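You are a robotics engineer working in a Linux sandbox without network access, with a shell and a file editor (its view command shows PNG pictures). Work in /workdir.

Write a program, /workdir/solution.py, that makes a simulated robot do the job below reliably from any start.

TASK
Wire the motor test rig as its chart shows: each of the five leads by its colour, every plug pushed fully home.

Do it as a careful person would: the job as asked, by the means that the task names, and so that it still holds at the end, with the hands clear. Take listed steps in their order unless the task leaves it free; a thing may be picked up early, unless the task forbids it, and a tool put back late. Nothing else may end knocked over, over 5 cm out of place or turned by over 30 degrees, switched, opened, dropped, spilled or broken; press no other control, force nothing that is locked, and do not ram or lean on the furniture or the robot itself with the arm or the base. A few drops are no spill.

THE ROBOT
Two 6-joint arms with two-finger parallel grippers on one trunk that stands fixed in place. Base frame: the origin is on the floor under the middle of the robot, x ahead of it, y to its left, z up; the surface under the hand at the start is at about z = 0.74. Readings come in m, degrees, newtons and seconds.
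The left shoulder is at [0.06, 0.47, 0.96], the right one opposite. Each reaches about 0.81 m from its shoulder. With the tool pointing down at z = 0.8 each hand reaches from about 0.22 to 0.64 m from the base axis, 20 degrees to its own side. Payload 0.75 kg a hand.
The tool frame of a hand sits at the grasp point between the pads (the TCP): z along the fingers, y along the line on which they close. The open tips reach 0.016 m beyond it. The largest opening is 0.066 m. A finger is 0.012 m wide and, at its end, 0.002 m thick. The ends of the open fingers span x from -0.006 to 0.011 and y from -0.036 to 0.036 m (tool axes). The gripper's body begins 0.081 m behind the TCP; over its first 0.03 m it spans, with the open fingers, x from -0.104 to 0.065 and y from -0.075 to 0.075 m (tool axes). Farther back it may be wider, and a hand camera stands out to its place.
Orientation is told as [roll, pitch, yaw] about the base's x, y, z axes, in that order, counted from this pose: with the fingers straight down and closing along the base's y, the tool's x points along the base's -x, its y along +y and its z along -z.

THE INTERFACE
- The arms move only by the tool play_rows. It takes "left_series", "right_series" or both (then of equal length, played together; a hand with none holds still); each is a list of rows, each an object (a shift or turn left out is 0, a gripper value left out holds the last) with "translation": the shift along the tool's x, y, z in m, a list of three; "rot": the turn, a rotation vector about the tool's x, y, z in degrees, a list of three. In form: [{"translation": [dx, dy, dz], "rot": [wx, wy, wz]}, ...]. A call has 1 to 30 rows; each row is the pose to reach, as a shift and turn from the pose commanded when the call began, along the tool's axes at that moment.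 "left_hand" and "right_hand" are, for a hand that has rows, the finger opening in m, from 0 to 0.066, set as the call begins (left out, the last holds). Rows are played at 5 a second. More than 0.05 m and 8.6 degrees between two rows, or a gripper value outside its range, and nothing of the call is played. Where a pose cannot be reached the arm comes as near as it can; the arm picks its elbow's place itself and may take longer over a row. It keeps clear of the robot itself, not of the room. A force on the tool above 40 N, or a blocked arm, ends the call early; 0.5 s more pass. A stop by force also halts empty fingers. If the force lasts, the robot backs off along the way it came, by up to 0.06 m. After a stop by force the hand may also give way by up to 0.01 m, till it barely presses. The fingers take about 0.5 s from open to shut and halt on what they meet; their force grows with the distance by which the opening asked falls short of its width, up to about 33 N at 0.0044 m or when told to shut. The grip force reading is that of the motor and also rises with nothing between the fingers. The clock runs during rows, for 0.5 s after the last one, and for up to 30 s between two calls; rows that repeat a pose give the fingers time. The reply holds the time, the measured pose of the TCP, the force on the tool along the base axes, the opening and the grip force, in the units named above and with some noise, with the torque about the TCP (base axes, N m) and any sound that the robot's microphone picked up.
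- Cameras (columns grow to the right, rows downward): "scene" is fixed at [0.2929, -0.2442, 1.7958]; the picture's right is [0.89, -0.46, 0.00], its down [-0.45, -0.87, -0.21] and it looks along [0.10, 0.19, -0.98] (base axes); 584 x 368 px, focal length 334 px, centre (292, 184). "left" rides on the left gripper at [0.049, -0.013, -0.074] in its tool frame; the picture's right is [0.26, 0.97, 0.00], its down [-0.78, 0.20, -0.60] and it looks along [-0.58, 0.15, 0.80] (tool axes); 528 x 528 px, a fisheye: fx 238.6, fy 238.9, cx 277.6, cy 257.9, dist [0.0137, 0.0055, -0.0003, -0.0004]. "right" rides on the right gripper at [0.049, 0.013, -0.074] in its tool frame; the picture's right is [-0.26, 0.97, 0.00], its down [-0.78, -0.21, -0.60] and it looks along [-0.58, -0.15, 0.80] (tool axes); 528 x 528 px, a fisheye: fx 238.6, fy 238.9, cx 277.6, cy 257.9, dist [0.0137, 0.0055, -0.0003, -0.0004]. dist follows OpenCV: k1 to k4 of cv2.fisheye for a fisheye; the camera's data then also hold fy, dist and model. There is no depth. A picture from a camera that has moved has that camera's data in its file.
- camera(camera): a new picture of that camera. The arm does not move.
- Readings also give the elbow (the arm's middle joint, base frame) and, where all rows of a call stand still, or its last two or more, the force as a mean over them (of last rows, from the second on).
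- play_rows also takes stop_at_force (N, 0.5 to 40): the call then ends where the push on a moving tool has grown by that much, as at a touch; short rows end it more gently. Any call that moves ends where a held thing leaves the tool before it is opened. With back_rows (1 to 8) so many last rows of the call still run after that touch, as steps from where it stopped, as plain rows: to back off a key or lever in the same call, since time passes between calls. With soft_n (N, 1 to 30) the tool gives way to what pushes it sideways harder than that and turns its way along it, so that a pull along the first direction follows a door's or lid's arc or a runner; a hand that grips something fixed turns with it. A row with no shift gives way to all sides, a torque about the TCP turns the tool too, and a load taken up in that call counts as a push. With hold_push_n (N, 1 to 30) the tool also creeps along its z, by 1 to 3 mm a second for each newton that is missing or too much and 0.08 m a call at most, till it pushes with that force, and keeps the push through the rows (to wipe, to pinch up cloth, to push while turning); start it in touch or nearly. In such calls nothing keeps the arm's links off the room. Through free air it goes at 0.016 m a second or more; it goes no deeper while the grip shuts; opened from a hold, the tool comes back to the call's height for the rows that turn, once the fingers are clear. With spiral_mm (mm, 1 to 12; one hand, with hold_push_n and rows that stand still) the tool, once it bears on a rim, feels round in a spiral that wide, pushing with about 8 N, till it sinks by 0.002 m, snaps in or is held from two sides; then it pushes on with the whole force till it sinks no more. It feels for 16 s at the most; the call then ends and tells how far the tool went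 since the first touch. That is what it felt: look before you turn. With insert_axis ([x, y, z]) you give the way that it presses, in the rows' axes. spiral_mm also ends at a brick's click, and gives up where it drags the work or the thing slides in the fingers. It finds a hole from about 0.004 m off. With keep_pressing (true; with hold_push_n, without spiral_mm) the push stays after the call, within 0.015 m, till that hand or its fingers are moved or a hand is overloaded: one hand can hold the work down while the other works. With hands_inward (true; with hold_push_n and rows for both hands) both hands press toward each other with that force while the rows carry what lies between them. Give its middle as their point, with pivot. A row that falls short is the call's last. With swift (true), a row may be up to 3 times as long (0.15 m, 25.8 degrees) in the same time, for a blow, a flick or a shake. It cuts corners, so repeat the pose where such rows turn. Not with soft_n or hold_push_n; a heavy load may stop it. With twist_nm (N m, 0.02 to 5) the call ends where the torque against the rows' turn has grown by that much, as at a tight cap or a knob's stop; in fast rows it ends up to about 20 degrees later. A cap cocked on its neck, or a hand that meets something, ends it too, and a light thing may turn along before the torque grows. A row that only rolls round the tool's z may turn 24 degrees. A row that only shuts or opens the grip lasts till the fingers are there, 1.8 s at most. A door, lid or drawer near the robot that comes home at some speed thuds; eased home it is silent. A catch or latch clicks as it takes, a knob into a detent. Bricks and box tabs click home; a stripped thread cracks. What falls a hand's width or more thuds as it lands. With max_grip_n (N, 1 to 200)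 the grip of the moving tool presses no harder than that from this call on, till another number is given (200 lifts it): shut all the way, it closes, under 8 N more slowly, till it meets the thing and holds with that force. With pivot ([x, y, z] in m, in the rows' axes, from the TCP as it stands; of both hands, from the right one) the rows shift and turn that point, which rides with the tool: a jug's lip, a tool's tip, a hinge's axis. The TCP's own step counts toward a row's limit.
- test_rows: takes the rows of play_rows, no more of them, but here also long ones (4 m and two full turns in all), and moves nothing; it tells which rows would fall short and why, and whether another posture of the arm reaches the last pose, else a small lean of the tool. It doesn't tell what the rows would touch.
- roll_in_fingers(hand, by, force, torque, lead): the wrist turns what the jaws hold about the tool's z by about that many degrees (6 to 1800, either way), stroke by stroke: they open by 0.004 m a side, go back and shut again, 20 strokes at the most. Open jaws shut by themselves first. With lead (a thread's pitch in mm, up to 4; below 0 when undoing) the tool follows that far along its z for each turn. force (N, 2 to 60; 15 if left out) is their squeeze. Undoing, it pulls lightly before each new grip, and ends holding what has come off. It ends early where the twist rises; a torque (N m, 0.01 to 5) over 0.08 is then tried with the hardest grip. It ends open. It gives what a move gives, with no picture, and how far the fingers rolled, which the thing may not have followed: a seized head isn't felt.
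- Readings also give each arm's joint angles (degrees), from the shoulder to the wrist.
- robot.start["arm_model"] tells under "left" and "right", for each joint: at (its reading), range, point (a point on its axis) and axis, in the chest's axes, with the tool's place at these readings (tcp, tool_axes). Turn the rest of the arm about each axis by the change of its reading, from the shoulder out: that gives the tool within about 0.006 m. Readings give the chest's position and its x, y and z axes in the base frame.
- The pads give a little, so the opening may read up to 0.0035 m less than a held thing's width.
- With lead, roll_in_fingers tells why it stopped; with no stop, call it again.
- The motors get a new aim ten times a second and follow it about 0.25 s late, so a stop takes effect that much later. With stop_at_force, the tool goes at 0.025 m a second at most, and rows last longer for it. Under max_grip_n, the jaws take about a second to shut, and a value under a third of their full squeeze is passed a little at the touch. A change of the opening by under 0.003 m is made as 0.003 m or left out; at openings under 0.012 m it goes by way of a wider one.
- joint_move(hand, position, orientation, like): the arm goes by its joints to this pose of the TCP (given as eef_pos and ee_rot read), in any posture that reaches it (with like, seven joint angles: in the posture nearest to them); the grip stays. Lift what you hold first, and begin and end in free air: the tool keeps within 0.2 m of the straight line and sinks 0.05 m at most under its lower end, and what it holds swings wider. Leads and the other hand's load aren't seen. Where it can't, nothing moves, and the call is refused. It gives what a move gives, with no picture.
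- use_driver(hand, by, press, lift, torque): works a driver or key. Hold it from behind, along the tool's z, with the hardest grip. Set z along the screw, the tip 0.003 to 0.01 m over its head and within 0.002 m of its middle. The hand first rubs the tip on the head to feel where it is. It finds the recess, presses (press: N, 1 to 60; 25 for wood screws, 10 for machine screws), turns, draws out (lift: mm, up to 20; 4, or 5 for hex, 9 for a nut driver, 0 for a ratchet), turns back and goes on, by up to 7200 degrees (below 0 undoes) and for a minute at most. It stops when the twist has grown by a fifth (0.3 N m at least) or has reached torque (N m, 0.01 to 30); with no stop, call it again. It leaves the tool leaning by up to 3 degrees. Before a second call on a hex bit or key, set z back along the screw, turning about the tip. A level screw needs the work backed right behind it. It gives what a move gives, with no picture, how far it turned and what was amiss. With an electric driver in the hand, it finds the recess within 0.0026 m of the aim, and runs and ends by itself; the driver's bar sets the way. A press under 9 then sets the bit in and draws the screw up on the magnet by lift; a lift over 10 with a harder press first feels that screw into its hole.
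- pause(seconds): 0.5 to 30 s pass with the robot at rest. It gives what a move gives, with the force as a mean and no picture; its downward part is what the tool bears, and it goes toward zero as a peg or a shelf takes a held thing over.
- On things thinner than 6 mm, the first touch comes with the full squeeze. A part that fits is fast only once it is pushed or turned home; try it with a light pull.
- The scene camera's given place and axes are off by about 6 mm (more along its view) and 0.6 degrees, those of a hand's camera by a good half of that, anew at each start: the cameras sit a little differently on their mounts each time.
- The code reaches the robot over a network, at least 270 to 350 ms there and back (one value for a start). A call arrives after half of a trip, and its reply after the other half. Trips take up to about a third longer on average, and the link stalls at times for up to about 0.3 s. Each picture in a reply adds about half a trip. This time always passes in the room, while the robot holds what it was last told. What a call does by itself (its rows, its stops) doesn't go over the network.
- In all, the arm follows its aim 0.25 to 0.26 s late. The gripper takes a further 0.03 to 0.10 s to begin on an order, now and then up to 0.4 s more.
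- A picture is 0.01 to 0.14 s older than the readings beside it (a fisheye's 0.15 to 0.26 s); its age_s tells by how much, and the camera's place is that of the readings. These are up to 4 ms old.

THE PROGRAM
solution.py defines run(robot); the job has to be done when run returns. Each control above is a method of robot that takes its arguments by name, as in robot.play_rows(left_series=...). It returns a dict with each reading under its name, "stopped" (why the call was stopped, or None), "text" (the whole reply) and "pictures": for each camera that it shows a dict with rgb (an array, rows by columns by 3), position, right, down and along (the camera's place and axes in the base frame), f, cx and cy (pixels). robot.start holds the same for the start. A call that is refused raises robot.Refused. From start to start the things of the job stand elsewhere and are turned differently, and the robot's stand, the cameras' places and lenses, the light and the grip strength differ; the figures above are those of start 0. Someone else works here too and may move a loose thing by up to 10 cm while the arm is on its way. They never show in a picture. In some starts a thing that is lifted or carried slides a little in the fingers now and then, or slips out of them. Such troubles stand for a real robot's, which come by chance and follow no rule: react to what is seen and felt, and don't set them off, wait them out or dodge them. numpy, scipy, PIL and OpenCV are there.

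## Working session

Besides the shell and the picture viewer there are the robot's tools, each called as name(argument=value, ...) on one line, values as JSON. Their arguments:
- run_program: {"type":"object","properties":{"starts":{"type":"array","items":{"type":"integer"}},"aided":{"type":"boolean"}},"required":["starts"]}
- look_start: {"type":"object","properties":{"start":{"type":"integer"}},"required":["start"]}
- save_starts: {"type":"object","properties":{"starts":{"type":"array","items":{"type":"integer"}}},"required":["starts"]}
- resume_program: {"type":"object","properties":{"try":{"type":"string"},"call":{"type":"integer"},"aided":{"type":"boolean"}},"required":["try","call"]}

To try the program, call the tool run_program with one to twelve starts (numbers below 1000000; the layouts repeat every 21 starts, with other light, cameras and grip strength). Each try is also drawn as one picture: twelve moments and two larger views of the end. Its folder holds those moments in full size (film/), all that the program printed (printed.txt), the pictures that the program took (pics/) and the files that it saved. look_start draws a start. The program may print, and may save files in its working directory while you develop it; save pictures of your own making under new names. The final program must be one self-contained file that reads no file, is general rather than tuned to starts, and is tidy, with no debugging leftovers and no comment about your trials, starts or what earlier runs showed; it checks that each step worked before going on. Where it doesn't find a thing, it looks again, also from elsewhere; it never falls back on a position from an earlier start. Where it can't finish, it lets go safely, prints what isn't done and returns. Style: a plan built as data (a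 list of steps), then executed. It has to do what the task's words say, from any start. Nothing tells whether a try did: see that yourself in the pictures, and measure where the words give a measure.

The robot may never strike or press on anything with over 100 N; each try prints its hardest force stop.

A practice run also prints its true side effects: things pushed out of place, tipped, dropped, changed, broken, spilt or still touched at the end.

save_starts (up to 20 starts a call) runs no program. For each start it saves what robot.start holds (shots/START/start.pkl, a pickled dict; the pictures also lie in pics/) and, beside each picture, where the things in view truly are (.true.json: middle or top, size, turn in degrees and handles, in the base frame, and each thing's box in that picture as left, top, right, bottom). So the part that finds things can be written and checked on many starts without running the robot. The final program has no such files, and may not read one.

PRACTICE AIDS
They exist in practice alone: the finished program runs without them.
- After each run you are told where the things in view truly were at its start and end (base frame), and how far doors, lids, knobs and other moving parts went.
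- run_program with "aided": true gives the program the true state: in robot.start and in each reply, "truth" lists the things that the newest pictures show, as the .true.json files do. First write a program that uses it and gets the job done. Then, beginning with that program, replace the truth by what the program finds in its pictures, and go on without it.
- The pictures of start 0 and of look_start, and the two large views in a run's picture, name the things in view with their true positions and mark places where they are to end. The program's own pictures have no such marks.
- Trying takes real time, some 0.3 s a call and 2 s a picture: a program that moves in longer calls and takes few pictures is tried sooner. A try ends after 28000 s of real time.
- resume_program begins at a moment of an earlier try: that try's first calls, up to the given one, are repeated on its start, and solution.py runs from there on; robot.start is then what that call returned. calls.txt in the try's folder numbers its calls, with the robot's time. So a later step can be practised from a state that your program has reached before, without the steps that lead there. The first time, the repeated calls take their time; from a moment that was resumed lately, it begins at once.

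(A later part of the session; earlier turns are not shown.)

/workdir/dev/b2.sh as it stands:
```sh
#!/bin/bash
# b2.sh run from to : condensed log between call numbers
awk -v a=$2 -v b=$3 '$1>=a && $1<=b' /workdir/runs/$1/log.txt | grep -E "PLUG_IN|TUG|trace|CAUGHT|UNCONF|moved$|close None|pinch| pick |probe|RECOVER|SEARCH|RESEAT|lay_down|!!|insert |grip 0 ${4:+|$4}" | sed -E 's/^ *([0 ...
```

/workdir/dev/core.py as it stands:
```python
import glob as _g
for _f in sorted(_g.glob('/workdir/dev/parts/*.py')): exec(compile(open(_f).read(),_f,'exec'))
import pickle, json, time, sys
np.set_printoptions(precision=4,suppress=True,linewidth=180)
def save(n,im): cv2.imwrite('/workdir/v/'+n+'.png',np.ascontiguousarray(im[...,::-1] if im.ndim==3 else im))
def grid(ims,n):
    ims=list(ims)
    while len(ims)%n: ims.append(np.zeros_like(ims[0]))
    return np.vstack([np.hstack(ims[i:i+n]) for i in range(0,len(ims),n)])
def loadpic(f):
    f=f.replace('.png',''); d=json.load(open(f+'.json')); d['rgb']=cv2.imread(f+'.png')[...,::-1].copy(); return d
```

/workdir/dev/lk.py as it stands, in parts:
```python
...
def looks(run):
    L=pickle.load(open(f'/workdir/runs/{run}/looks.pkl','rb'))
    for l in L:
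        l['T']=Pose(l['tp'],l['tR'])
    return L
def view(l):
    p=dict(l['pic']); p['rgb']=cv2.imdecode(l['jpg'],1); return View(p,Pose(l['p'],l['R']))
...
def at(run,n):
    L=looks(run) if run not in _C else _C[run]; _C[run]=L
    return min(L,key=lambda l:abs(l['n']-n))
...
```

run_program(starts=[75,96,117,138,74,95,116,63,65,67,70,73], aided=true)

```text
start 75: the program ran to its end; ended at 749 s after 367 calls; force stops 0; side effects: none; picture: runs/018_start75/film.png
truly, at the start (base frame, m): red test lead middle [0.273, 0.032, 0.744]; red test plug middle [0.395, 0.049, 0.746], turned 77.0 degrees; red test plug middle [0.388, -0.041, 0.746], turned 70.0 degrees; yellow test lead middle [0.267, -0.08, 0.742]; yellow test plug middle [0.39, -0.12, 0.746], turned 52.0 degrees; yellow test plug middle [0.336, -0.19, 0.746], turned 52.0 degrees; black test lead middle [0.305, 0.238, 0.742]; black test plug middle [0.43, 0.271, 0.746], turned 85.0 degrees; black test plug middle [0.423, 0.184, 0.746], turned 85.0 degrees; blue test lead middle [0.294, -0.368, 0.742]; blue test plug middle [0.364, -0.259, 0.746], turned 127.0 degrees; blue test plug middle [0.418, -0.329, 0.746], turned 127.0 degrees; purple test lead middle [0.306, 0.042, 0.742]; purple test plug middle [0.422, 0.099, 0.746], turned 91.0 degrees; purple test plug middle [0.431, 0.006, 0.746], turned 95.0 degrees
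truly, at the end (base frame, m): red test lead middle [0.376, 0.123, 0.761]; red test plug middle [0.479, 0.112, 0.788], turned 90.0 degrees; red test plug middle [0.479, 0.179, 0.788], turned 91.0 degrees; yellow test lead middle [0.361, -0.027, 0.764]; yellow test plug middle [0.479, 0.024, 0.788], turned 90.0 degrees; yellow test plug middle [0.479, -0.085, 0.788], turned 90.0 degrees; black test lead middle [0.377, 0.093, 0.767]; black test plug middle [0.479, 0.227, 0.788], turned 90.0 degrees; black test plug middle [0.479, -0.041, 0.788], turned 89.0 degrees; blue test lead middle [0.36, -0.18, 0.764]; blue test plug middle [0.479, -0.129, 0.788], turned 90.0 degrees; blue test plug middle [0.479, -0.239, 0.788], turned 90.0 degrees; purple test lead middle [0.375, -0.186, 0.762]; purple test plug middle [0.479, -0.173, 0.788], turned 90.0 degrees; purple test plug middle [0.478, -0.285, 0.788], turned 89.0 degrees
wire red: the plug has slipped in the fingers
All ten plugs are home.

start 96: the program ran to its end; ended at 709 s after 352 calls; force stops 0; side effects: none; picture: runs/018_start96/film.png
truly, at the start (base frame, m): red test lead middle [0.273, 0.032, 0.744]; red test plug middle [0.395, 0.049, 0.746], turned 77.0 degrees; red test plug middle [0.388, -0.041, 0.746], turned 70.0 degrees; yellow test lead middle [0.267, -0.08, 0.742]; yellow test plug middle [0.39, -0.12, 0.746], turned 52.0 degrees; yellow test plug middle [0.336, -0.19, 0.746], turned 52.0 degrees; black test lead middle [0.305, 0.238, 0.742]; black test plug middle [0.43, 0.271, 0.746], turned 85.0 degrees; black test plug middle [0.423, 0.184, 0.746], turned 85.0 degrees; blue test lead middle [0.294, -0.368, 0.742]; blue test plug middle [0.364, -0.259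, 0.746], turned 127.0 degrees; blue test plug middle [0.418, -0.329, 0.746], turned 127.0 degrees; purple test lead middle [0.306, 0.042, 0.742]; purple test plug middle [0.422, 0.099, 0.746], turned 91.0 degrees; purple test plug middle [0.431, 0.006, 0.746], turned 95.0 degrees
truly, at the end (base frame, m): red test lead middle [0.361, 0.132, 0.762]; red test plug middle [0.479, 0.179, 0.788], turned 91.0 degrees; red test plug middle [0.479, 0.112, 0.788], turned 90.0 degrees; yellow test lead middle [0.36, -0.028, 0.764]; yellow test plug middle [0.478, 0.024, 0.788], turned 90.0 degrees; yellow test plug middle [0.479, -0.085, 0.788], turned 90.0 degrees; black test lead middle [0.377, 0.094, 0.77]; black test plug middle [0.479, 0.227, 0.788], turned 90.0 degrees; black test plug middle [0.479, -0.041, 0.788], turned 90.0 degrees; blue test lead middle [0.36, -0.194, 0.764]; blue test plug middle [0.479, -0.129, 0.788], turned 90.0 degrees; blue test plug middle [0.479, -0.239, 0.788], turned 90.0 degrees; purple test lead middle [0.365, -0.208, 0.763]; purple test plug middle [0.479, -0.173, 0.788], turned 90.0 degrees; purple test plug middle [0.479, -0.285, 0.788], turned 90.0 degrees
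wire red: no snap was heard, so the plug needs a closer look
wire blue: the plug has slipped in the fingers
All ten plugs are home.

start 117: the program ran to its end; ended at 707 s after 356 calls; force stops 0; side effects: none; picture: runs/018_start117/film.png
truly, at the start (base frame, m): red test lead middle [0.273, 0.032, 0.744]; red test plug middle [0.395, 0.049, 0.746], turned 77.0 degrees; red test plug middle [0.388, -0.041, 0.746], turned 70.0 degrees; yellow test lead middle [0.267, -0.08, 0.742]; yellow test plug middle [0.39, -0.12, 0.746], turned 52.0 degrees; yellow test plug middle [0.336, -0.19, 0.746], turned 52.0 degrees; black test lead middle [0.305, 0.238, 0.742]; black test plug middle [0.43, 0.271, 0.746], turned 85.0 degrees; black test plug middle [0.423, 0.184, 0.746], turned 85.0 degrees; blue test lead middle [0.294, -0.368, 0.742]; blue test plug middle [0.364, -0.259, 0.746], turned 127.0 degrees; blue test plug middle [0.418, -0.329, 0.746], turned 127.0 degrees; purple test lead middle [0.306, 0.042, 0.742]; purple test plug middle [0.422, 0.099, 0.746], turned 91.0 degrees; purple test plug middle [0.431, 0.006, 0.746], turned 95.0 degrees
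truly, at the end (base frame, m): red test lead middle [0.363, 0.127, 0.765]; red test plug middle [0.479, 0.112, 0.788], turned -90.0 degrees; red test plug middle [0.479, 0.179, 0.788], turned -90.0 degrees; yellow test lead middle [0.36, -0.028, 0.764]; yellow test plug middle [0.479, 0.024, 0.788], turned 90.0 degrees; yellow test plug middle [0.479, -0.085, 0.788], turned 90.0 degrees; black test lead middle [0.377, 0.093, 0.77]; black test plug middle [0.479, 0.227, 0.788], turned 90.0 degrees; black test plug middle [0.479, -0.041, 0.788], turned 90.0 degrees; blue test lead middle [0.36, -0.181, 0.764]; blue test plug middle [0.479, -0.129, 0.788], turned 90.0 degrees; blue test plug middle [0.479, -0.239, 0.788], turned 90.0 degrees; purple test lead middle [0.366, -0.205, 0.763]; purple test plug middle [0.479, -0.173, 0.788], turned 89.0 degrees; purple test plug middle [0.479, -0.285, 0.788], turned 89.0 degrees
wire blue: no snap was heard, so the plug needs a closer look
All ten plugs are home.

start 138: the program ran to its end; ended at 864 s after 425 calls; force stops 1, the hardest at 51 N; side effects: none; picture: runs/018_start138/film.png
truly, at the start (base frame, m): red test lead middle [0.273, 0.032, 0.744]; red test plug middle [0.395, 0.05, 0.746], turned 77.0 degrees; red test plug middle [0.388, -0.041, 0.746], turned 70.0 degrees; yellow test lead middle [0.267, -0.08, 0.742]; yellow test plug middle [0.39, -0.12, 0.746], turned 52.0 degrees; yellow test plug middle [0.336, -0.19, 0.746], turned 52.0 degrees; black test lead middle [0.305, 0.238, 0.742]; black test plug middle [0.43, 0.271, 0.746], turned 85.0 degrees; black test plug middle [0.423, 0.184, 0.746], turned 85.0 degrees; blue test lead middle [0.295, -0.368, 0.742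]; blue test plug middle [0.365, -0.259, 0.746], turned 127.0 degrees; blue test plug middle [0.418, -0.329, 0.746], turned 127.0 degrees; purple test lead middle [0.306, 0.042, 0.742]; purple test plug middle [0.422, 0.099, 0.746], turned 91.0 degrees; purple test plug middle [0.431, 0.007, 0.746], turned 95.0 degrees
truly, at the end (base frame, m): red test lead middle [0.37, 0.131, 0.764]; red test plug middle [0.479, 0.112, 0.788], turned 90.0 degrees; red test plug middle [0.479, 0.179, 0.788], turned 91.0 degrees; yellow test lead middle [0.36, -0.029, 0.764]; yellow test plug middle [0.479, 0.024, 0.788], turned 90.0 degrees; yellow test plug middle [0.479, -0.085, 0.788], turned 90.0 degrees; black test lead middle [0.378, 0.093, 0.765]; black test plug middle [0.479, 0.227, 0.788], turned 90.0 degrees; black test plug middle [0.479, -0.041, 0.788], turned 91.0 degrees; blue test lead middle [0.361, -0.182, 0.765]; blue test plug middle [0.479, -0.129, 0.788], turned 91.0 degrees; blue test plug middle [0.479, -0.239, 0.788], turned 90.0 degrees; purple test lead middle [0.374, -0.19, 0.762]; purple test plug middle [0.479, -0.173, 0.788], turned 91.0 degrees; purple test plug middle [0.479, -0.285, 0.788], turned 90.0 degrees
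wire yellow: stopped in row 11 (left hand): the force on the tool passed its limit at 51 N (the readings are from after the stop); the commanded pose is now the measured one
wire yellow: a pose is out of reach
wire yellow: a pose is out of reach
wire black: no snap was heard, so the plug needs a closer look
All ten plugs are home.

start 74: the program ran to its end; ended at 682 s after 362 calls; force stops 0; side effects: none; picture: runs/018_start74/film.png
truly, at the start (base frame, m): red test lead middle [0.256, 0.071, 0.742]; red test plug middle [0.364, 0.141, 0.746], turned 95.0 degrees; red test plug middle [0.385, 0.054, 0.746], turned 102.0 degrees; yellow test lead middle [0.259, -0.13, 0.742]; yellow test plug middle [0.348, -0.036, 0.746], turned 116.0 degrees; yellow test plug middle [0.387, -0.115, 0.746], turned 116.0 degrees; black test lead middle [0.286, 0.212, 0.742]; black test plug middle [0.367, 0.315, 0.746], turned 121.0 degrees; black test plug middle [0.412, 0.239, 0.746], turned 121.0 degrees; blue test lead middle [0.264, -0.251, 0.742]; blue test plug middle [0.387, -0.213, 0.746], turned 88.0 degrees; blue test plug middle [0.383, -0.3, 0.746], turned 88.0 degrees; purple test lead middle [0.268, 0.14, 0.745]; purple test plug middle [0.392, 0.179, 0.746], turned 89.0 degrees; purple test plug middle [0.387, 0.092, 0.746], turned 85.0 degrees
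truly, at the end (base frame, m): red test lead middle [0.361, 0.239, 0.764]; red test plug middle [0.479, 0.279, 0.788], turned 90.0 degrees; red test plug middle [0.479, 0.212, 0.788], turned 90.0 degrees; yellow test lead middle [0.362, 0.062, 0.763]; yellow test plug middle [0.479, 0.124, 0.788], turned 90.0 degrees; yellow test plug middle [0.479, 0.015, 0.788], turned 90.0 degrees; black test lead middle [0.377, 0.194, 0.769]; black test plug middle [0.479, 0.327, 0.788], turned 90.0 degrees; black test plug middle [0.479, 0.059, 0.788], turned 89.0 degrees; blue test lead middle [0.36, -0.081, 0.765]; blue test plug middle [0.479, -0.029, 0.788], turned 90.0 degrees; blue test plug middle [0.479, -0.139, 0.788], turned 90.0 degrees; purple test lead middle [0.383, -0.078, 0.768]; purple test plug middle [0.479, -0.073, 0.788], turned 90.0 degrees; purple test plug middle [0.479, -0.185, 0.788], turned 89.0 degrees
wire purple: no snap was heard, so the plug needs a closer look
All ten plugs are home.

start 95: the program ran to its end; ended at 629 s after 325 calls; force stops 0; side effects: none; picture: runs/018_start95/film.png
truly, at the start (base frame, m): red test lead middle [0.256, 0.071, 0.742]; red test plug middle [0.364, 0.141, 0.746], turned 95.0 degrees; red test plug middle [0.385, 0.054, 0.746], turned 102.0 degrees; yellow test lead middle [0.259, -0.13, 0.742]; yellow test plug middle [0.348, -0.036, 0.746], turned 116.0 degrees; yellow test plug middle [0.387, -0.115, 0.746], turned 116.0 degrees; black test lead middle [0.286, 0.212, 0.742]; black test plug middle [0.367, 0.315, 0.746], turned 121.0 degrees; black test plug middle [0.412, 0.239, 0.746], turned 121.0 degrees; blue test lead middle [0.264, -0.251, 0.742]; blue test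 plug middle [0.387, -0.213, 0.746], turned 88.0 degrees; blue test plug middle [0.383, -0.3, 0.746], turned 88.0 degrees; purple test lead middle [0.268, 0.14, 0.745]; purple test plug middle [0.392, 0.179, 0.746], turned 89.0 degrees; purple test plug middle [0.387, 0.092, 0.746], turned 85.0 degrees
truly, at the end (base frame, m): red test lead middle [0.361, 0.238, 0.764]; red test plug middle [0.479, 0.279, 0.788], turned 90.0 degrees; red test plug middle [0.479, 0.212, 0.788], turned 90.0 degrees; yellow test lead middle [0.362, 0.062, 0.763]; yellow test plug middle [0.479, 0.124, 0.788], turned 90.0 degrees; yellow test plug middle [0.479, 0.015, 0.788], turned 90.0 degrees; black test lead middle [0.377, 0.194, 0.769]; black test plug middle [0.479, 0.327, 0.788], turned 90.0 degrees; black test plug middle [0.479, 0.059, 0.788], turned 89.0 degrees; blue test lead middle [0.36, -0.081, 0.765]; blue test plug middle [0.479, -0.029, 0.788], turned 90.0 degrees; blue test plug middle [0.479, -0.139, 0.788], turned 90.0 degrees; purple test lead middle [0.384, -0.077, 0.768]; purple test plug middle [0.479, -0.073, 0.788], turned 90.0 degrees; purple test plug middle [0.479, -0.185, 0.788], turned 90.0 degrees
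All ten plugs are home.

start 116: the program ran to its end; ended at 655 s after 322 calls; force stops 0; side effects: none; picture: runs/018_start116/film.png
truly, at the start (base frame, m): red test lead middle [0.256, 0.071, 0.742]; red test plug middle [0.364, 0.141, 0.746], turned 95.0 degrees; red test plug middle [0.385, 0.054, 0.746], turned 102.0 degrees; yellow test lead middle [0.259, -0.129, 0.742]; yellow test plug middle [0.348, -0.036, 0.746], turned 116.0 degrees; yellow test plug middle [0.387, -0.115, 0.746], turned 116.0 degrees; black test lead middle [0.286, 0.213, 0.742]; black test plug middle [0.367, 0.315, 0.746], turned 121.0 degrees; black test plug middle [0.412, 0.239, 0.746], turned 121.0 degrees; blue test lead middle [0.264, -0.251, 0.742]; blue test plug middle [0.387, -0.212, 0.746], turned 88.0 degrees; blue test plug middle [0.384, -0.3, 0.746], turned 88.0 degrees; purple test lead middle [0.268, 0.14, 0.745]; purple test plug middle [0.392, 0.18, 0.746], turned 89.0 degrees; purple test plug middle [0.387, 0.092, 0.746], turned 85.0 degrees
truly, at the end (base frame, m): red test lead middle [0.361, 0.238, 0.764]; red test plug middle [0.479, 0.279, 0.788], turned 90.0 degrees; red test plug middle [0.479, 0.212, 0.788], turned 90.0 degrees; yellow test lead middle [0.362, 0.061, 0.762]; yellow test plug middle [0.479, 0.124, 0.788], turned 90.0 degrees; yellow test plug middle [0.479, 0.015, 0.788], turned 90.0 degrees; black test lead middle [0.377, 0.194, 0.769]; black test plug middle [0.479, 0.327, 0.788], turned 90.0 degrees; black test plug middle [0.479, 0.059, 0.788], turned 90.0 degrees; blue test lead middle [0.36, -0.081, 0.765]; blue test plug middle [0.479, -0.029, 0.788], turned 90.0 degrees; blue test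 plug middle [0.479, -0.139, 0.788], turned 90.0 degrees; purple test lead middle [0.383, -0.078, 0.768]; purple test plug middle [0.479, -0.073, 0.788], turned 90.0 degrees; purple test plug middle [0.479, -0.185, 0.788], turned 90.0 degrees
wire purple: no snap was heard, so the plug needs a closer look
All ten plugs are home.

start 63: the program ran to its end; ended at 931 s after 472 calls; force stops 0; side effects: none; picture: runs/018_start63/film.png
truly, at the start (base frame, m): red test lead middle [0.371, 0.125, 0.742]; red test plug middle [0.494, 0.167, 0.746], turned 89.0 degrees; red test plug middle [0.492, 0.079, 0.746], turned 89.0 degrees; yellow test lead middle [0.277, -0.172, 0.743]; yellow test plug middle [0.39, -0.125, 0.746], turned 87.0 degrees; yellow test plug middle [0.406, -0.212, 0.746], turned 92.0 degrees; black test lead middle [0.333, 0.279, 0.742]; black test plug middle [0.461, 0.262, 0.746], turned 63.0 degrees; black test plug middle [0.421, 0.184, 0.746], turned 63.0 degrees; blue test lead middle [0.266, -0.186, 0.744]; blue test plug middle [0.395, -0.177, 0.746], turned 77.0 degrees; blue test plug middle [0.371, -0.261, 0.746], turned 77.0 degrees; purple test lead middle [0.365, -0.097, 0.742]; purple test plug middle [0.492, -0.059, 0.746], turned 88.0 degrees; purple test plug middle [0.482, -0.146, 0.746], turned 86.0 degrees
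truly, at the end (base frame, m): red test lead middle [0.411, 0.138, 0.764]; red test plug middle [0.529, 0.179, 0.788], turned 90.0 degrees; red test plug middle [0.529, 0.112, 0.788], turned 90.0 degrees; yellow test lead middle [0.422, -0.067, 0.763]; yellow test plug middle [0.529, 0.024, 0.788], turned 91.0 degrees; yellow test plug middle [0.529, -0.085, 0.788], turned 90.0 degrees; black test lead middle [0.427, 0.094, 0.769]; black test plug middle [0.529, 0.227, 0.788], turned 90.0 degrees; black test plug middle [0.529, -0.041, 0.788], turned 90.0 degrees; blue test lead middle [0.412, -0.187, 0.762]; blue test plug middle [0.529, -0.129, 0.788], turned 90.0 degrees; blue test plug middle [0.529, -0.239, 0.788], turned 90.0 degrees; purple test lead middle [0.417, -0.203, 0.764]; purple test plug middle [0.529, -0.173, 0.788], turned 90.0 degrees; purple test plug middle [0.529, -0.285, 0.788], turned 90.0 degrees
wire red: INJECTED DROP
wire yellow: INJECTED DROP
wire blue: INJECTED DROP
wire purple: INJECTED DROP
wire purple: no snap was heard, so the plug needs a closer look
wire black: INJECTED DROP
All ten plugs are home.

start 65: the program ran to its end; ended at 803 s after 419 calls; force stops 0; side effects: none; picture: runs/018_start65/film.png
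truly, at the start (base frame, m): red test lead middle [0.373, 0.167, 0.742]; red test plug middle [0.496, 0.209, 0.746], turned 89.0 degrees; red test plug middle [0.494, 0.121, 0.746], turned 89.0 degrees; yellow test lead middle [0.294, -0.106, 0.742]; yellow test plug middle [0.424, -0.1, 0.746], turned 73.0 degrees; yellow test plug middle [0.398, -0.184, 0.746], turned 73.0 degrees; black test lead middle [0.342, 0.316, 0.742]; black test plug middle [0.444, 0.395, 0.746], turned 108.0 degrees; black test plug middle [0.471, 0.312, 0.746], turned 108.0 degrees; blue test lead middle [0.298, -0.241, 0.742]; blue test plug middle [0.427, -0.256, 0.746], turned 63.0 degrees; blue test plug middle [0.388, -0.335, 0.746], turned 63.0 degrees; purple test lead middle [0.285, 0.018, 0.742]; purple test plug middle [0.41, 0.051, 0.746], turned 85.0 degrees; purple test plug middle [0.402, -0.037, 0.746], turned 85.0 degrees
truly, at the end (base frame, m): red test lead middle [0.41, 0.195, 0.763]; red test plug middle [0.529, 0.229, 0.788], turned 90.0 degrees; red test plug middle [0.528, 0.162, 0.788], turned 90.0 degrees; yellow test lead middle [0.432, -0.03, 0.771]; yellow test plug middle [0.529, 0.074, 0.788], turned 90.0 degrees; yellow test plug middle [0.529, -0.035, 0.788], turned 90.0 degrees; black test lead middle [0.452, 0.141, 0.779]; black test plug middle [0.529, 0.009, 0.788], turned 90.0 degrees; black test plug middle [0.529, 0.277, 0.788], turned 91.0 degrees; blue test lead middle [0.411, -0.132, 0.763]; blue test plug middle [0.529, -0.079, 0.788], turned 90.0 degrees; blue test plug middle [0.529, -0.189, 0.788], turned 90.0 degrees; purple test lead middle [0.411, -0.167, 0.766]; purple test plug middle [0.529, -0.123, 0.788], turned 90.0 degrees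; purple test plug middle [0.529, -0.235, 0.788], turned 90.0 degrees
wire red: INJECTED DROP
wire yellow: INJECTED DROP
wire yellow: no snap was heard, so the plug needs a closer look
wire yellow: INJECTED DROP
wire blue: INJECTED DROP
wire black: INJECTED DROP
All ten plugs are home.

start 67: the program ran to its end; ended at 1034 s after 538 calls; force stops 0; side effects: none; picture: runs/018_start67/film.png
truly, at the start (base frame, m): red test lead middle [0.35, 0.182, 0.742]; red test plug middle [0.478, 0.202, 0.746], turned 79.0 degrees; red test plug middle [0.461, 0.116, 0.746], turned 79.0 degrees; yellow test lead middle [0.287, -0.167, 0.743]; yellow test plug middle [0.399, -0.098, 0.746], turned 104.0 degrees; yellow test plug middle [0.414, -0.184, 0.746], turned 101.0 degrees; black test lead middle [0.355, 0.366, 0.742]; black test plug middle [0.483, 0.389, 0.746], turned 80.0 degrees; black test plug middle [0.468, 0.302, 0.746], turned 80.0 degrees; blue test lead middle [0.333, -0.25, 0.743]; blue test plug middle [0.46, -0.232, 0.746], turned 77.0 degrees; blue test plug middle [0.444, -0.319, 0.746], turned 78.0 degrees; purple test lead middle [0.364, 0.015, 0.742]; purple test plug middle [0.478, 0.078, 0.746], turned 99.0 degrees; purple test plug middle [0.492, -0.009, 0.746], turned 99.0 degrees
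truly, at the end (base frame, m): red test lead middle [0.41, 0.195, 0.762]; red test plug middle [0.529, 0.229, 0.788], turned 90.0 degrees; red test plug middle [0.529, 0.162, 0.788], turned 90.0 degrees; yellow test lead middle [0.421, -0.008, 0.759]; yellow test plug middle [0.528, 0.074, 0.788], turned 90.0 degrees; yellow test plug middle [0.529, -0.035, 0.788], turned 91.0 degrees; black test lead middle [0.427, 0.142, 0.769]; black test plug middle [0.529, 0.277, 0.788], turned 91.0 degrees; black test plug middle [0.529, 0.009, 0.788], turned 89.0 degrees; blue test lead middle [0.429, -0.111, 0.768]; blue test plug middle [0.529, -0.189, 0.788], turned 90.0 degrees; blue test plug middle [0.529, -0.079, 0.788], turned 90.0 degrees; purple test lead middle [0.411, -0.181, 0.764]; purple test plug middle [0.529, -0.123, 0.788], turned 90.0 degrees; purple test plug middle [0.529, -0.235, 0.788], turned 90.0 degrees
wire red: INJECTED DROP
wire red: stopped in row 5 (left hand): the held thing left the tool; the commanded pose is now the measured one
wire yellow: INJECTED DROP
wire blue: INJECTED DROP
wire blue: stopped in row 5 (right hand): the held thing left the tool; the commanded pose is now the measured one
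wire purple: INJECTED DROP
wire black: INJECTED DROP
wire black: the plug has slipped in the fingers
wire black: no snap was heard, so the plug needs a closer look
All ten plugs are home.

start 70: the program ran to its end; ended at 858 s after 476 calls; force stops 0; side effects: none; picture: runs/018_start70/film.png
truly, at the start (base frame, m): red test lead middle [0.262, 0.085, 0.742]; red test plug middle [0.382, 0.132, 0.746], turned 91.0 degrees; red test plug middle [0.384, 0.044, 0.746], turned 91.0 degrees; yellow test lead middle [0.354, -0.162, 0.742]; yellow test plug middle [0.478, -0.123, 0.746], turned 88.0 degrees; yellow test plug middle [0.474, -0.211, 0.746], turned 88.0 degrees; black test lead middle [0.348, 0.197, 0.742]; black test plug middle [0.469, 0.213, 0.746], turned 85.0 degrees; black test plug middle [0.462, 0.126, 0.746], turned 85.0 degrees; blue test lead middle [0.359, -0.294, 0.742]; blue test plug middle [0.489, -0.283, 0.746], turned 75.0 degrees; blue test plug middle [0.465, -0.368, 0.746], turned 75.0 degrees; purple test lead middle [0.31, -0.109, 0.744]; purple test plug middle [0.438, -0.086, 0.746], turned 80.0 degrees; purple test plug middle [0.422, -0.173, 0.746], turned 80.0 degrees
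truly, at the end (base frame, m): red test lead middle [0.41, 0.14, 0.763]; red test plug middle [0.529, 0.179, 0.788], turned 90.0 degrees; red test plug middle [0.529, 0.112, 0.788], turned 90.0 degrees; yellow test lead middle [0.435, -0.086, 0.77]; yellow test plug middle [0.529, 0.024, 0.788], turned 91.0 degrees; yellow test plug middle [0.529, -0.085, 0.788], turned 91.0 degrees; black test lead middle [0.428, 0.099, 0.769]; black test plug middle [0.529, 0.227, 0.788], turned 90.0 degrees; black test plug middle [0.529, -0.041, 0.788], turned 90.0 degrees; blue test lead middle [0.415, -0.211, 0.765]; blue test plug middle [0.529, -0.129, 0.788], turned 91.0 degrees; blue test plug middle [0.529, -0.239, 0.788], turned 90.0 degrees; purple test lead middle [0.426, -0.194, 0.77]; purple test plug middle [0.528, -0.173, 0.788], turned -90.0 degrees; purple test plug middle [0.529, -0.285, 0.788], turned -90.0 degrees
wire red: stopped in row 5 (left hand): the held thing left the tool; the commanded pose is now the measured one
wire red: INJECTED DROP
wire yellow: INJECTED DROP
wire blue: INJECTED DROP
wire purple: INJECTED DROP
wire purple: the pin doesn't find the hole
wire black: INJECTED DROP
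All ten plugs are home.

start 73: the program ran to its end; ended at 977 s after 495 calls; force stops 1, the hardest at 40 N; side effects: none; picture: runs/018_start73/film.png
truly, at the start (base frame, m): red test lead middle [0.333, -0.043, 0.742]; red test plug middle [0.451, 0.011, 0.746], turned 95.0 degrees; red test plug middle [0.458, -0.077, 0.746], turned 94.0 degrees; yellow test lead middle [0.343, -0.198, 0.743]; yellow test plug middle [0.465, -0.175, 0.746], turned 78.0 degrees; yellow test plug middle [0.462, -0.262, 0.746], turned 81.0 degrees; black test lead middle [0.352, 0.161, 0.742]; black test plug middle [0.473, 0.207, 0.746], turned 91.0 degrees; black test plug middle [0.475, 0.119, 0.746], turned 91.0 degrees; blue test lead middle [0.296, -0.378, 0.742]; blue test plug middle [0.415, -0.327, 0.746], turned 93.0 degrees; blue test plug middle [0.42, -0.414, 0.746], turned 93.0 degrees; purple test lead middle [0.309, -0.196, 0.745]; purple test plug middle [0.41, -0.122, 0.746], turned 106.0 degrees; purple test plug middle [0.442, -0.204, 0.746], turned 101.0 degrees
truly, at the end (base frame, m): red test lead middle [0.411, 0.098, 0.762]; red test plug middle [0.529, 0.129, 0.788], turned 90.0 degrees; red test plug middle [0.529, 0.062, 0.788], turned 90.0 degrees; yellow test lead middle [0.412, -0.096, 0.764]; yellow test plug middle [0.529, -0.026, 0.788], turned 91.0 degrees; yellow test plug middle [0.529, -0.135, 0.788], turned 90.0 degrees; black test lead middle [0.427, 0.046, 0.767]; black test plug middle [0.528, 0.177, 0.788], turned 90.0 degrees; black test plug middle [0.529, -0.091, 0.788], turned 90.0 degrees; blue test lead middle [0.414, -0.232, 0.761]; blue test plug middle [0.529, -0.179, 0.788], turned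 90.0 degrees; blue test plug middle [0.529, -0.289, 0.788], turned 90.0 degrees; purple test lead middle [0.411, -0.283, 0.764]; purple test plug middle [0.529, -0.223, 0.788], turned 90.0 degrees; purple test plug middle [0.529, -0.335, 0.788], turned 90.0 degrees
wire red: INJECTED DROP
wire yellow: INJECTED DROP
wire blue: INJECTED DROP
wire purple: INJECTED DROP
wire black: INJECTED DROP
the push into CONTROLLER GND ended early: stopped in row 3 (right hand): the force on the tool passed its limit at 40 N (the readings are from after the stop); the commanded pose is now the measured one
wire black: no snap was heard, so the plug needs a closer look
All ten plugs are home.
```

```bash
cd /workdir/dev; ./b2.sh 018_start138 0 430 | cut -c1-700; n=$(grep -m1 'stopped in' ../runs/018_start138/log.txt | awk '{print $1}'); awk -v n=$n '$1>=n-8 && $1<=n+14' ../runs/018_start138/log.txt | cut -c1-250
```

```text
25 PLUG_IN purple [9, 11] | 25 pick right purple [-61 34 6 ] y11 t 30 | pinch True [-61 34 5] y5 | insert 11 r -6 | probe False -0,0 | probe True -0,0 | !! SNAP
52 PLUG_IN purple [9] | 52 pick right purple [-70 126 5] y1 t 40 sw 24 | moved | 54 pick right purple [-79 115 5] y68 t 35 | pinch True [-79 115 5] y69 | insert 9 r 0 | probe True -0,0 | !! SNAP
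76 PLUG_IN red [2, 3] | 77 pick left red [-85 46 6] y-16 t 30 | moved | 79 pick left red [-103 -13 5] y-11 t 30 | pinch True [-103 -13 5] y-10 | insert 2 r -0 | probe True 0,0 | !! SNAP
102 PLUG_IN red [3] | 102 pick left red [-125 -94 5] y-71 t 35 | moved | 104 pick left red [-97 78 6 ] y-12 t 30 | moved | 106 pick left red [-129 21 5] y-87 t 30 | pinch True [-128 20 5] y-88 | insert 3 r -0 | probe True 0,0 | !! SNAP
129 PLUG_IN yellow [5, 7] | 129 pick left yellow [-110 -135 5] y-54 t 40 | pinch True [-110 -134 5] y-54 | insert 5 r -0 | 140 !! ['stopped in row 11 (left hand): the force on the tool passed its limit at 51 N (th
140 RECOVER Halted('stopped in row 11 (left hand): the force on the tool passed its limit  | 140 lay_down [-110 -20 6] y-3
147 PLUG_IN yellow [5, 7] | 147 pick left yellow [-109 -19 5] y-7 t 30 | pinch True [-109 -19 6 ] y-7 | insert 5 r -0 | probe False 0,0 | probe False 0,0 | probe False 0,1 | probe False 0,-1 | probe True 0,0 | !! SNAP
188 PLUG_IN yellow [7] | 189 pick right yellow [-163 -170 5] y-44 t 30 | pinch True [-164 -172 5] y-54 [1 26 1] | 200 CAUGHT | 200 lay_down [-178 -152 5] y-54 | 205 TUG yellow [-179 -154 6 ] y-59 | 219 trace [-187 -139 6] to [-248 21 2] | 224 !! ["right hand out of reach, approached as far as the arm can: row 13 (row 13: the ar
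224 RECOVER Halted('a pose is out of reach')
225 PLUG_IN yellow [7] | 225 pick right yellow [-101 -89 6 ] y-38 t 30 | moved | 229 SEARCH yellow 1 | 231 pick right yellow [-217 -100 6 ] y-65 t 30 | pinch True [-217 -99 5] y-65 | 239 !! ["right hand out of reach, approached as far as the arm can: row 1 (row 1: the arm 
239 RECOVER Halted('a pose is out of reach') | 239 lay_down [-110 -60 6] y11
246 PLUG_IN yellow [7] | 246 pick right yellow [-106 -63 5] y-6 t 30 | pinch True [-106 -63 5] y-6 | insert 7 r 0 | probe True -0,0 | !! SNAP
269 PLUG_IN blue [8, 10] | 269 pick right blue [-127 -233 6 ] y37 t 35 sw 24 | pinch True [-127 -233 5] y38 | insert 8 r 0 | probe True -0,0 | !! SNAP
294 PLUG_IN blue [10] | 294 pick right blue [-74 -302 5] y37 t 35 sw 12 | moved | 297 pick right blue [-70 -295 6 ] y-23 t 30 | pinch True [-70 -295 5] y-24 | insert 10 r 0 | probe True -0,0 | !! SNAP
322 PLUG_IN black [1, 6] | 323 pick left black [-62 299 6 ] y-4 t 35 sw 12 | pinch True [-62 299 5] y-5 | insert 1 r -0 | probe False 0,0 | probe False 0,0 | probe False 0,1 | probe False 0,-1 | probe True 0,0 | !! SNAP
365 PLUG_IN black [6] | 365 pick left black [-69 210 5] y-1 t 35 | pinch True [-69 211 5] y-0 | insert 6 r -12 | probe True 0,0
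390 RECOVER Setback('no snap was heard, so the plug needs a closer look') | 390 RESEAT black 6 | insert 6 r 0 | probe True -0,0 | !! SNAP
424 RECOVER None
132   281   glide [-114.2 -130.2   35.3] err [ 3.2  1.7 -2.7] [ 0.1 -0.2  0.6] dq -0.01 0.62 0.65 -0.43 0.25 0.65 F [-2.1  6.2  1.6]
133   283   glide [-114.2 -130.2   35.3] err [-0.4  1.5 -2.4] [ 0.5 -0.   0.1] dq -0.06 2.71 0.01 -0.23 0.33 0.40 F [ 2.9 -5.2 -3.4]
134   283     sight left True [-0.5  0.   0. ] [ 0.  -0.1 -0. ]
134   283       true yellow [-106.  -137.2    3.4] [0.379, -0.164, 0.746] -54.0 90
134   283   close [-110.9 -134.5    5.7] y-54 p-0.0 r2 from [-111.3 -134.1    5.9] y-54 p-0.4 r0
135   286   glide [-113.8 -130.5   19.6] err [-0.4 -0.3  0.8] [-0.1 -0.3  0.3] dq 0.35 0.17 0.96 -0.73 0.19 0.94 F [-0.8  1.1  2. ]
136   287   grip 0 0.011 [-114.4 -131.    20. ]
136   287   pinch True [-110.9 -134.5    5.7] y-54 p-0.0 r2 [-2.  26.   1.5]
137   290   glide [-128.6 -111.6   32. ] err [ 0.2  1.  -1.1] [-0.1 -0.1  0.2] dq -0.12 2.42 0.46 -0.49 -0.13 0.72 F [ 2.9 -8.  -3.7]
138   291   glide [-128.3 -110.6  100. ] err [-0.3 -0.2 -0.8] [ 0.3  0.1 -0.1] dq -0.09 2.67 0.41 0.41 0.34 -0.23 F [ 0.8 -1.8 -3.3]
139   291  picked [ -5.5   0.  -14.1] y0 p-40.3 r0
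139   291  insert 5 y 0.052 roll -0.0
140   295       !! ['stopped in row 11 (left hand): the force on the tool passed its limit at 51 N (the readings are from after the stop); the commanded pose is now the measured one']
140   295 RECOVER Halted('stopped in row 11 (left hand): the force on the tool passed its limit at 51 N (the readings are from after the stop); the commanded pose is now the measured one')
140   295  lay_down [-110.  -20.    6.] y-3 p0.0 r0
141   296   glide [-100.3   -9.   120. ] err [ 1.5 -2.   0.8] [-0.1 -0.1 -0.3] dq -0.08 2.53 0.15 0.42 -0.12 -0.54 F [ 1.3 -1.3 -4.1]
142   298   jump left [-108.8  -11.   130.8] err [ 0.4 -0.3 -8.2] [ 0.3  0.  -0. ] dq 0.04 2.21 0.25 -0.19 -0.23 0.41 F [ 1.3 -5.5 -2.2]
143   301   travel left [-114.9  -19.7   32.4] err [-0.6  0.1 -1.3] [0.1 0.  0. ] dq -0.06 0.41 0.78 0.27 0.35 -0.06 F [-1.5  4.6  1.4]
144   303   glide [-114.9  -19.7   21.9] err [-0.5  0.4 -1.4] [ 0.1 -0.1 -0.1] dq 0.23 0.36 0.98 0.04 0.21 0.08 F [-2.4  5.1  1.8]
145   304   grip 0.024 0.0239 [-114.7  -21.1   21.7]
146   306   glide [-114.9  -19.7   78.4] err [-0.9  3.  -3.2] [0.6 0.1 0.3] dq 0.23 2.46 0.42 0.05 0.23 0.40 F [ 1.  -2.5 -1.9]
147   306     sight left True [-0.2  0.8 -0.2] [-0. -0. -0.]
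147   306       true yellow [-102.5  -20.1    4.5] [0.382, -0.047, 0.747] -7.0 90
147   306     saw yellow [-109.  -19.    6.] -7 0.59;
147   306 PLUG_IN yellow [5, 7]
147   306  pick left yellow [-109.2  -19.1    5.9] y-7 p-0.2 r2 tilt 30 sw 0
148   311   travel left [-110.9  -18.9   76.6] err [ 0.4 -0.1 -3.1] [0.3 0.  0. ] dq 0.19 0.84 -0.51 0.25 0.60 -0.24 F [-0.8  1.5  2.2]
149   311     sight left True [-0.3 -0.1 -0.1] [0. 0. 0.]
149   311       true yellow [-102.5  -20.     4.6] [0.382, -0.047, 0.747] -7.0 90
149   311     saw yellow [-110.  -19.    6.] -7 0.83;
150   314   glide [-111.8  -18.9   35.7] err [-0.3 -0.3 -1.8] [0.1 0.2 0. ] dq -0.10 0.60 0.43 0.50 0.52 -0.35 F [-2.9  5.   0.8]
151   316   glide [-111.8  -18.9   35.7] err [-0.5 -0.4 -1.1] [-0.1  0.1  0.1] dq -0.07 2.53 -0.10 0.38 0.26 -0.06 F [ 2.9 -7.3 -3.8]
152   316     sight left True [ 0.2  0.3 -0.3] [-0.  0. -0.]
152   316       true yellow [-102.6  -19.8    4.8] [0.382, -0.047, 0.747] -7.0 90
152   316   close [-109.3  -19.1    6. ] y-7 p0.1 r2 from [-110.1  -19.1    6.1] y-7 p0.1 r1
153   318   glide [-111.   -18.9   20.1] err [-0.5 -1.8  0.4] [-0.4 -0.  -0.1] dq -0.07 0.26 0.76 0.34 -0.05 -0.09 F [-0.6  1.9  1.3]
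154   320   grip 0 0.011 [-111.2  -20.6   20. ]
154   320   pinch True [-109.3  -19.1    6. ] y-7 p0.1 r2 [-2.  26.   1.5]
```

```bash
cd /workdir/dev; n=$(grep -m1 'stopped in' ../runs/018_start73/log.txt | awk '{print $1}'); awk -v n=$n '$1>=n-16 && $1<=n+5' ../runs/018_start73/log.txt | cut -c1-200; for s in 75 96 117; do echo == $s; ./b2.sh 018_start$s 0 430 | cut -c1-420 | grep -E "RECOVER|TUG|SEARCH|CAUGHT"; done
```

```text
433   852     sight right True [-0.5 -0.1  0.2] [-0.1 -0.1 -0. ]
433   852       true black  [-51.9  -0.6   7.3] [0.488, -0.078, 0.749] -36.0 71
433   852   close [-51.2   0.6   6.6] y-38 p-9.5 r0 from [-51.3   0.9   5.9] y-39 p-0.6 r-1
434   856   glide [-51.1   1.1  21. ] err [ 0.3 -1.3 -1.5] [-0.   0.2  0.1] dq 0.04 0.35 0.84 0.26 0.17 -0.23 F [-4.2 -4.5  2.5]
435   858   grip 0 0.0108 [-49.9   1.   19.5]
435   858   pinch True [-51.2   0.6   6.6] y-38 p-9.5 r0 [-2.  26.   1.5]
436   860   glide [-71.4  11.7  31.5] err [ 0.2 -0.5  0.6] [-0.1  0.1  0.1] dq -0.10 2.43 -0.15 0.24 0.18 -0.16 F [ 4.8  6.6 -3.1]
437   862   glide [-71.2  11.2 100. ] err [-0.5  0.8  0.3] [ 0.1  0.1 -0.1] dq -0.05 2.45 0.58 0.03 0.08 0.24 F [ 1.5  1.3 -2.4]
438   862  picked [ -6.4   0.  -11.2] y0 p-35.1 r0
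438   862  insert 6 y -0.013 roll 0.0
439   866   travel right [-57.1 -13.   55.6] err [-0.1 -2.2 -3.5] [-0.3  0.6 -0.1] dq -0.00 0.60 -0.14 0.69 0.43 -0.62 F [-0.1  0.4  1.7]
440   866     sight right True [ 0.1 -0.2  0.1] [-0. -0. -0.]
440   866       true black  [-55.8 -16.6  40.3] [0.484, -0.094, 0.782] -1.0 81
440   866     held [ 0.2 -0.8  1.2] y0 p-0.6 r-0 tip [ 0.2 -0.8  0.9] 0.65 0.0108
441   869   glide [-37.4 -12.2  60.5] err [-0.8 -2.4 -1.9] [ 0.   0.3 -0.3] dq 0.07 0.22 1.17 -0.03 -0.16 0.36 F [-4.  -3.7  1. ]
442   871   glide [-31.9 -12.2  60.5] err [-0.9 -0.  -1.7] [ 0.2  0.3 -0. ] dq 0.11 0.32 1.00 0.29 -0.30 0.16 F [-3.2 -3.   1.3]
443   872   glide [-25.9 -12.2  60.5] err [-0.2  0.6 -0. ] [0.3 0.  0. ] dq 0.10 0.23 1.06 0.19 -0.41 0.29 F [-3.3 -4.9  1.2]
444   874   press 3 x 4.9 tip [  6.3 -13.   49.3] err [1.4 0.  0.9] [-0.1 -0.1 -0. ] dq 1.17 0.48 0.80 0.66 0.16 -0.00 F [-7.6 -4.1  3. ]
445   875   press 8 x 8.8 tip [  7.8 -13.2  49. ] err [-1.  -0.1  0.5] [-0.3 -0.1  0. ] dq 3.27 0.46 1.59 1.20 0.35 0.38 F [-17.3  -6.    3.5]
445   875  probe True -0.0,0.4 right black
446   877   press 12 x 10.3 tip [  8.8 -13.4  49. ] err [-1.5 -0.4  0.4] [-0.4 -0.2  0.2] dq 4.82 0.51 2.08 1.59 0.33 0.48 F [-22.8  -6.6   1.3]
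447   879   press 15 x 11.3 tip [  9.1 -13.4  48.8] err [-2.3 -0.3  0.3] [-0.6 -0.2  0.1] dq 6.03 0.64 2.20 2.21 0.71 0.45 F [-26.5  -6.1   3.1]
448   880   press 18 x 11.6 tip [  9.5 -13.4  48.7] err [-2.1 -0.3  0.2] [-0.8 -0.2  0.1] dq 7.15 0.84 2.24 2.72 0.97 0.37 F [-36.4 -10.2   4.8]
449   882       !! ['stopped in row 3 (right hand): the force on the tool passed its limit at 40 N (the readings are from after the stop); the commanded pose is now the measured one']
450   883   grip 0.021 0.0209 [-19.4 -12.   60.5]
451   885   glide [-31.4 -12.   90.5] err [-0.1 -0.8 -3.5] [-0.2  0.  -0.1] dq -0.05 2.70 -0.04 -0.27 -0.13 0.64 F [ 4.8  4.8 -1.9]
452   885     sight right True [-0.4  0.1 -0.1] [ 0. -0.  0.]
452   885       true black  [-17.8 -12.5  45.2] [0.522, -0.09, 0.787] -1.0 93
452   885 RECOVER Setback('no snap was heard, so the plug needs a closer look')
452   885 RESEAT black 6
453   888   glide [-31.8 -12.7 120. ] err [-0.3 -0.3 -1.9] [-0.  -0.2  0.1] dq -0.03 2.38 1.28 -0.36 -0.42 0.67 F [ 0.8  1.1 -3.2]
454   889   jump right [-42.1 -13.  128.1] err [ 1.1  0.  -6.4] [-0.1  0.2  0.2] dq -0.12 1.99 0.39 -0.02 -0.47 0.11 F [ 3.9  5.5 -2.3]
== 75
120 RECOVER Setback('the plug has slipped in the fingers') | 120 lay_down [-110 140 6] y0
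185 PLUG_IN yellow [7] | 186 pick right yellow [-165 -172 5] y-46 t 30 | pinch True [-167 -172 5] y-60 [-2 26 5] | 196 CAUGHT | 196 lay_down [-179 -151 5] y-60 | 201 TUG yellow [-178 -151 5] y-64 | 215 trace [-185 -135 6] to [-244 31 2] | 224 pick right yellow [-210 -90 6 ] y-66 t 30 | pinch True [-209 -92 5] y-66 | insert 7 r 0 | probe True -0,0 | !! SNAP
366 RECOVER None
== 96
23 PLUG_IN purple [9, 11] | 23 SEARCH purple 2 | 25 pick right purple [-61 35 6 ] y10 t 30 | pinch False [-58 34 3 ] y5 p2 r4 | pinch False [-58 34 3 ] y5 p2 r4 [-2 26 5] | 33 pick right purple [-61 34 5] y5 t 30 | moved | 35 pick right purple [-61 59 5] y18 t 30 | pinch True [-62 58 5] y18 [1 26 1] | insert 11 r -6 | probe True -0,0 | !! SNAP
146 RECOVER Setback('no snap was heard, so the plug needs a closer look') | 146 RESEAT red 2 | insert 2 r -0 | probe True 0,0 | !! SNAP
235 RECOVER Setback('the plug has slipped in the fingers') | 235 lay_down [-110 -140 6] y-11
351 RECOVER None
== 117
126 PLUG_IN yellow [5, 7] | 126 pick left yellow [-98 -96 5] y-35 t 40 | pinch True [-102 -93 6 ] y-34 | 136 CAUGHT | 136 lay_down [-121 -79 6 ] y-34 | 141 TUG yellow [-118 -77 5] y-37 | 154 trace [-132 -68 6 ] to [-265 18 2] | 164 pick left yellow [-174 -35 5] y-40 t 30 | pinch True [-174 -35 5] y-39 | insert 5 r -0 | probe True 0,0 | !! SNAP
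247 RECOVER Setback('no snap was heard, so the plug needs a closer look') | 247 RESEAT blue 8 | insert 8 r 0 | probe True -0,0 | !! SNAP
355 RECOVER None
```

```bash
cd /workdir/dev; awk '$1>=219 && $1<=241' ../runs/018_start138/log.txt | grep -v -E "sight|true" | cut -c1-420; python - <<'E'
from lk import *
import glob
def up(im,t):
    im=(255*(im/200).clip(0,1)**0.7).astype(np.uint8)[::-1,::-1][168:,24:504].copy(); cv2.putText(im,t,(5,20),0,0.7,(255,255,0),2); return im
ims=[]
run='018_start138'
for n in (131,134): l=at(run,n); ims.append(up(view(l).rgb,str(l['n'])))
for f in ['018_start138/lift139.jpg','018_start138/caught200.jpg','018_start75/caught196.jpg','018_start117/caught136.jpg']:
    ims.append(up(cv2.imread('/workdir/runs/'+f)[...,::-1],f[4:]))
save('a',grid(ims,3))
E
```

```text
219   450     saw yellow [-180. -156.    9.] -60 0.66; blue [ -74. -303.    6.] 36 0.66; blue [-127. -233.    6.] 37 0.64;
219   450  trace [-187.1 -139.     6.1] to [-248.2   21.9    2.2] sure 0.8461538461538461
220   458   travel right [-197.9 -124.6   74.8] err [-0.8 -1.5 -0.5] [-0.2 -0.  -0.1] dq -0.09 0.18 0.24 0.27 -0.03 0.01 F [0.9 0.4 1.1]
222   462   glide [-197.9 -124.6   16.8] err [-1.1 -2.8 -0.2] [-0.3 -0.1 -0.4] dq -0.11 0.02 0.52 0.08 -0.14 0.44 F [-0.4  0.1  2. ]
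223   464   grip 0 0.0027 [-199.2 -127.8   16. ]
224   468       !! ["right hand out of reach, approached as far as the arm can: row 13 (row 13: the arm would meet the robot's body; short by 0.003 m and 0.0 degrees)"]
224   468 RECOVER Halted('a pose is out of reach')
225   469   grip 0.026 0.0255 [-235.9  -69.6   20.7]
225   469 PLUG_IN yellow [7]
225   469  pick right yellow [-101.2  -89.4    6. ] y-38 p0.1 r-0 tilt 30 sw 0
226   472   glide [-235.9  -69.6  120. ] err [ 0.5  0.4 -3.5] [-0.4  0.3 -0.1] dq 0.17 2.34 0.22 0.20 0.07 0.05 F [ 0.  -0.3 -2.6]
227   473   jump right [-245.4  -69.2  126.5] err [ 2.7  0.1 -4.7] [-0.4 -0.  -0.1] dq -0.16 1.77 -0.01 0.05 -0.27 -0.09 F [ 2.   3.8 -2. ]
228   476   travel right [-102.6  -88.3   76.6] err [-0.  -3.2  0.3] [-0.3 -0.  -0.4] dq 0.15 0.04 0.39 0.36 0.18 -0.06 F [-0.4 -0.2  1.2]
229   476   moved
229   476  picked False
229   476 SEARCH yellow 1
230   481   travel right [-150. -110.  150.] err [ 0.2 -1.5 -2.2] [-0.3 -0.  -0.3] dq 0.27 1.74 0.14 -0.22 -0.05 0.55 F [ 2.1  3.9 -0.7]
231   481     saw yellow [-218. -101.    6.] -65 0.78; blue [-128. -234.    6.] 37 0.43; blue [ -74. -304.    6.] 34 0.56;
231   481  pick right yellow [-217.8 -100.6    6. ] y-65 p-0.2 r-0 tilt 30 sw 0
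232   488   travel right [-218.5  -99.1   76.6] err [ 1.  -0.8 -0.6] [-0.1 -0.4 -0.1] dq -0.15 0.33 0.08 0.10 -0.12 0.10 F [-0.2  0.8  0.5]
233   488     saw yellow [-218. -100.    6.] -65 0.79;
234   491   glide [-218.2  -98.6   35.4] err [ 1.  -1.5  0.6] [-0.1 -0.3 -0.5] dq 0.16 0.20 0.05 0.32 0.17 0.16 F [-0.6  0.7  1.3]
235   493   glide [-218.2  -98.6   35.4] err [ 0.1 -0.3  0.5] [-0.1 -0.2 -0. ] dq -0.10 0.21 0.72 -0.05 0.06 0.23 F [-1.3 -2.6  1.3]
236   493   close [-217.6  -99.7    5.8] y-65 p-0.3 r-1 from [-217.6 -100.     5.8] y-65 p-0.7 r0
237   496   glide [-218.2  -98.3   20. ] err [1.  0.  0.3] [-0.  -0.2 -0.1] dq -0.10 0.31 0.55 0.33 0.11 -0.16 F [-0.8 -2.6  2. ]
238   497   grip 0 0.011 [-216.3  -97.5   20.4]
238   497   pinch True [-217.6  -99.7    5.8] y-65 p-0.3 r-1 [-2.  26.   1.5]
239   498       !! ["right hand out of reach, approached as far as the arm can: row 1 (row 1: the arm would meet the robot's body; short by 0.004 m and 0.0 degrees)"]
239   498 RECOVER Halted('a pose is out of reach')
239   498  lay_down [-110.  -60.    6.] y11 p0.0 r0
240   500   glide [-216.3  -97.5  120. ] err [-0.6  2.  -4.6] [-0.4  0.5  0.2] dq 0.15 2.72 -0.03 0.35 -0.01 -0.30 F [-0.1 -0.2 -2.6]
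241   502   jump right [-226.9  -95.5  125.4] err [ 3.4  0.4 -4.6] [-0.2 -0.2  0.1] dq -0.19 1.77 0.02 -0.09 -0.51 -0.12 F [ 1.6  5.5 -2.6]
```

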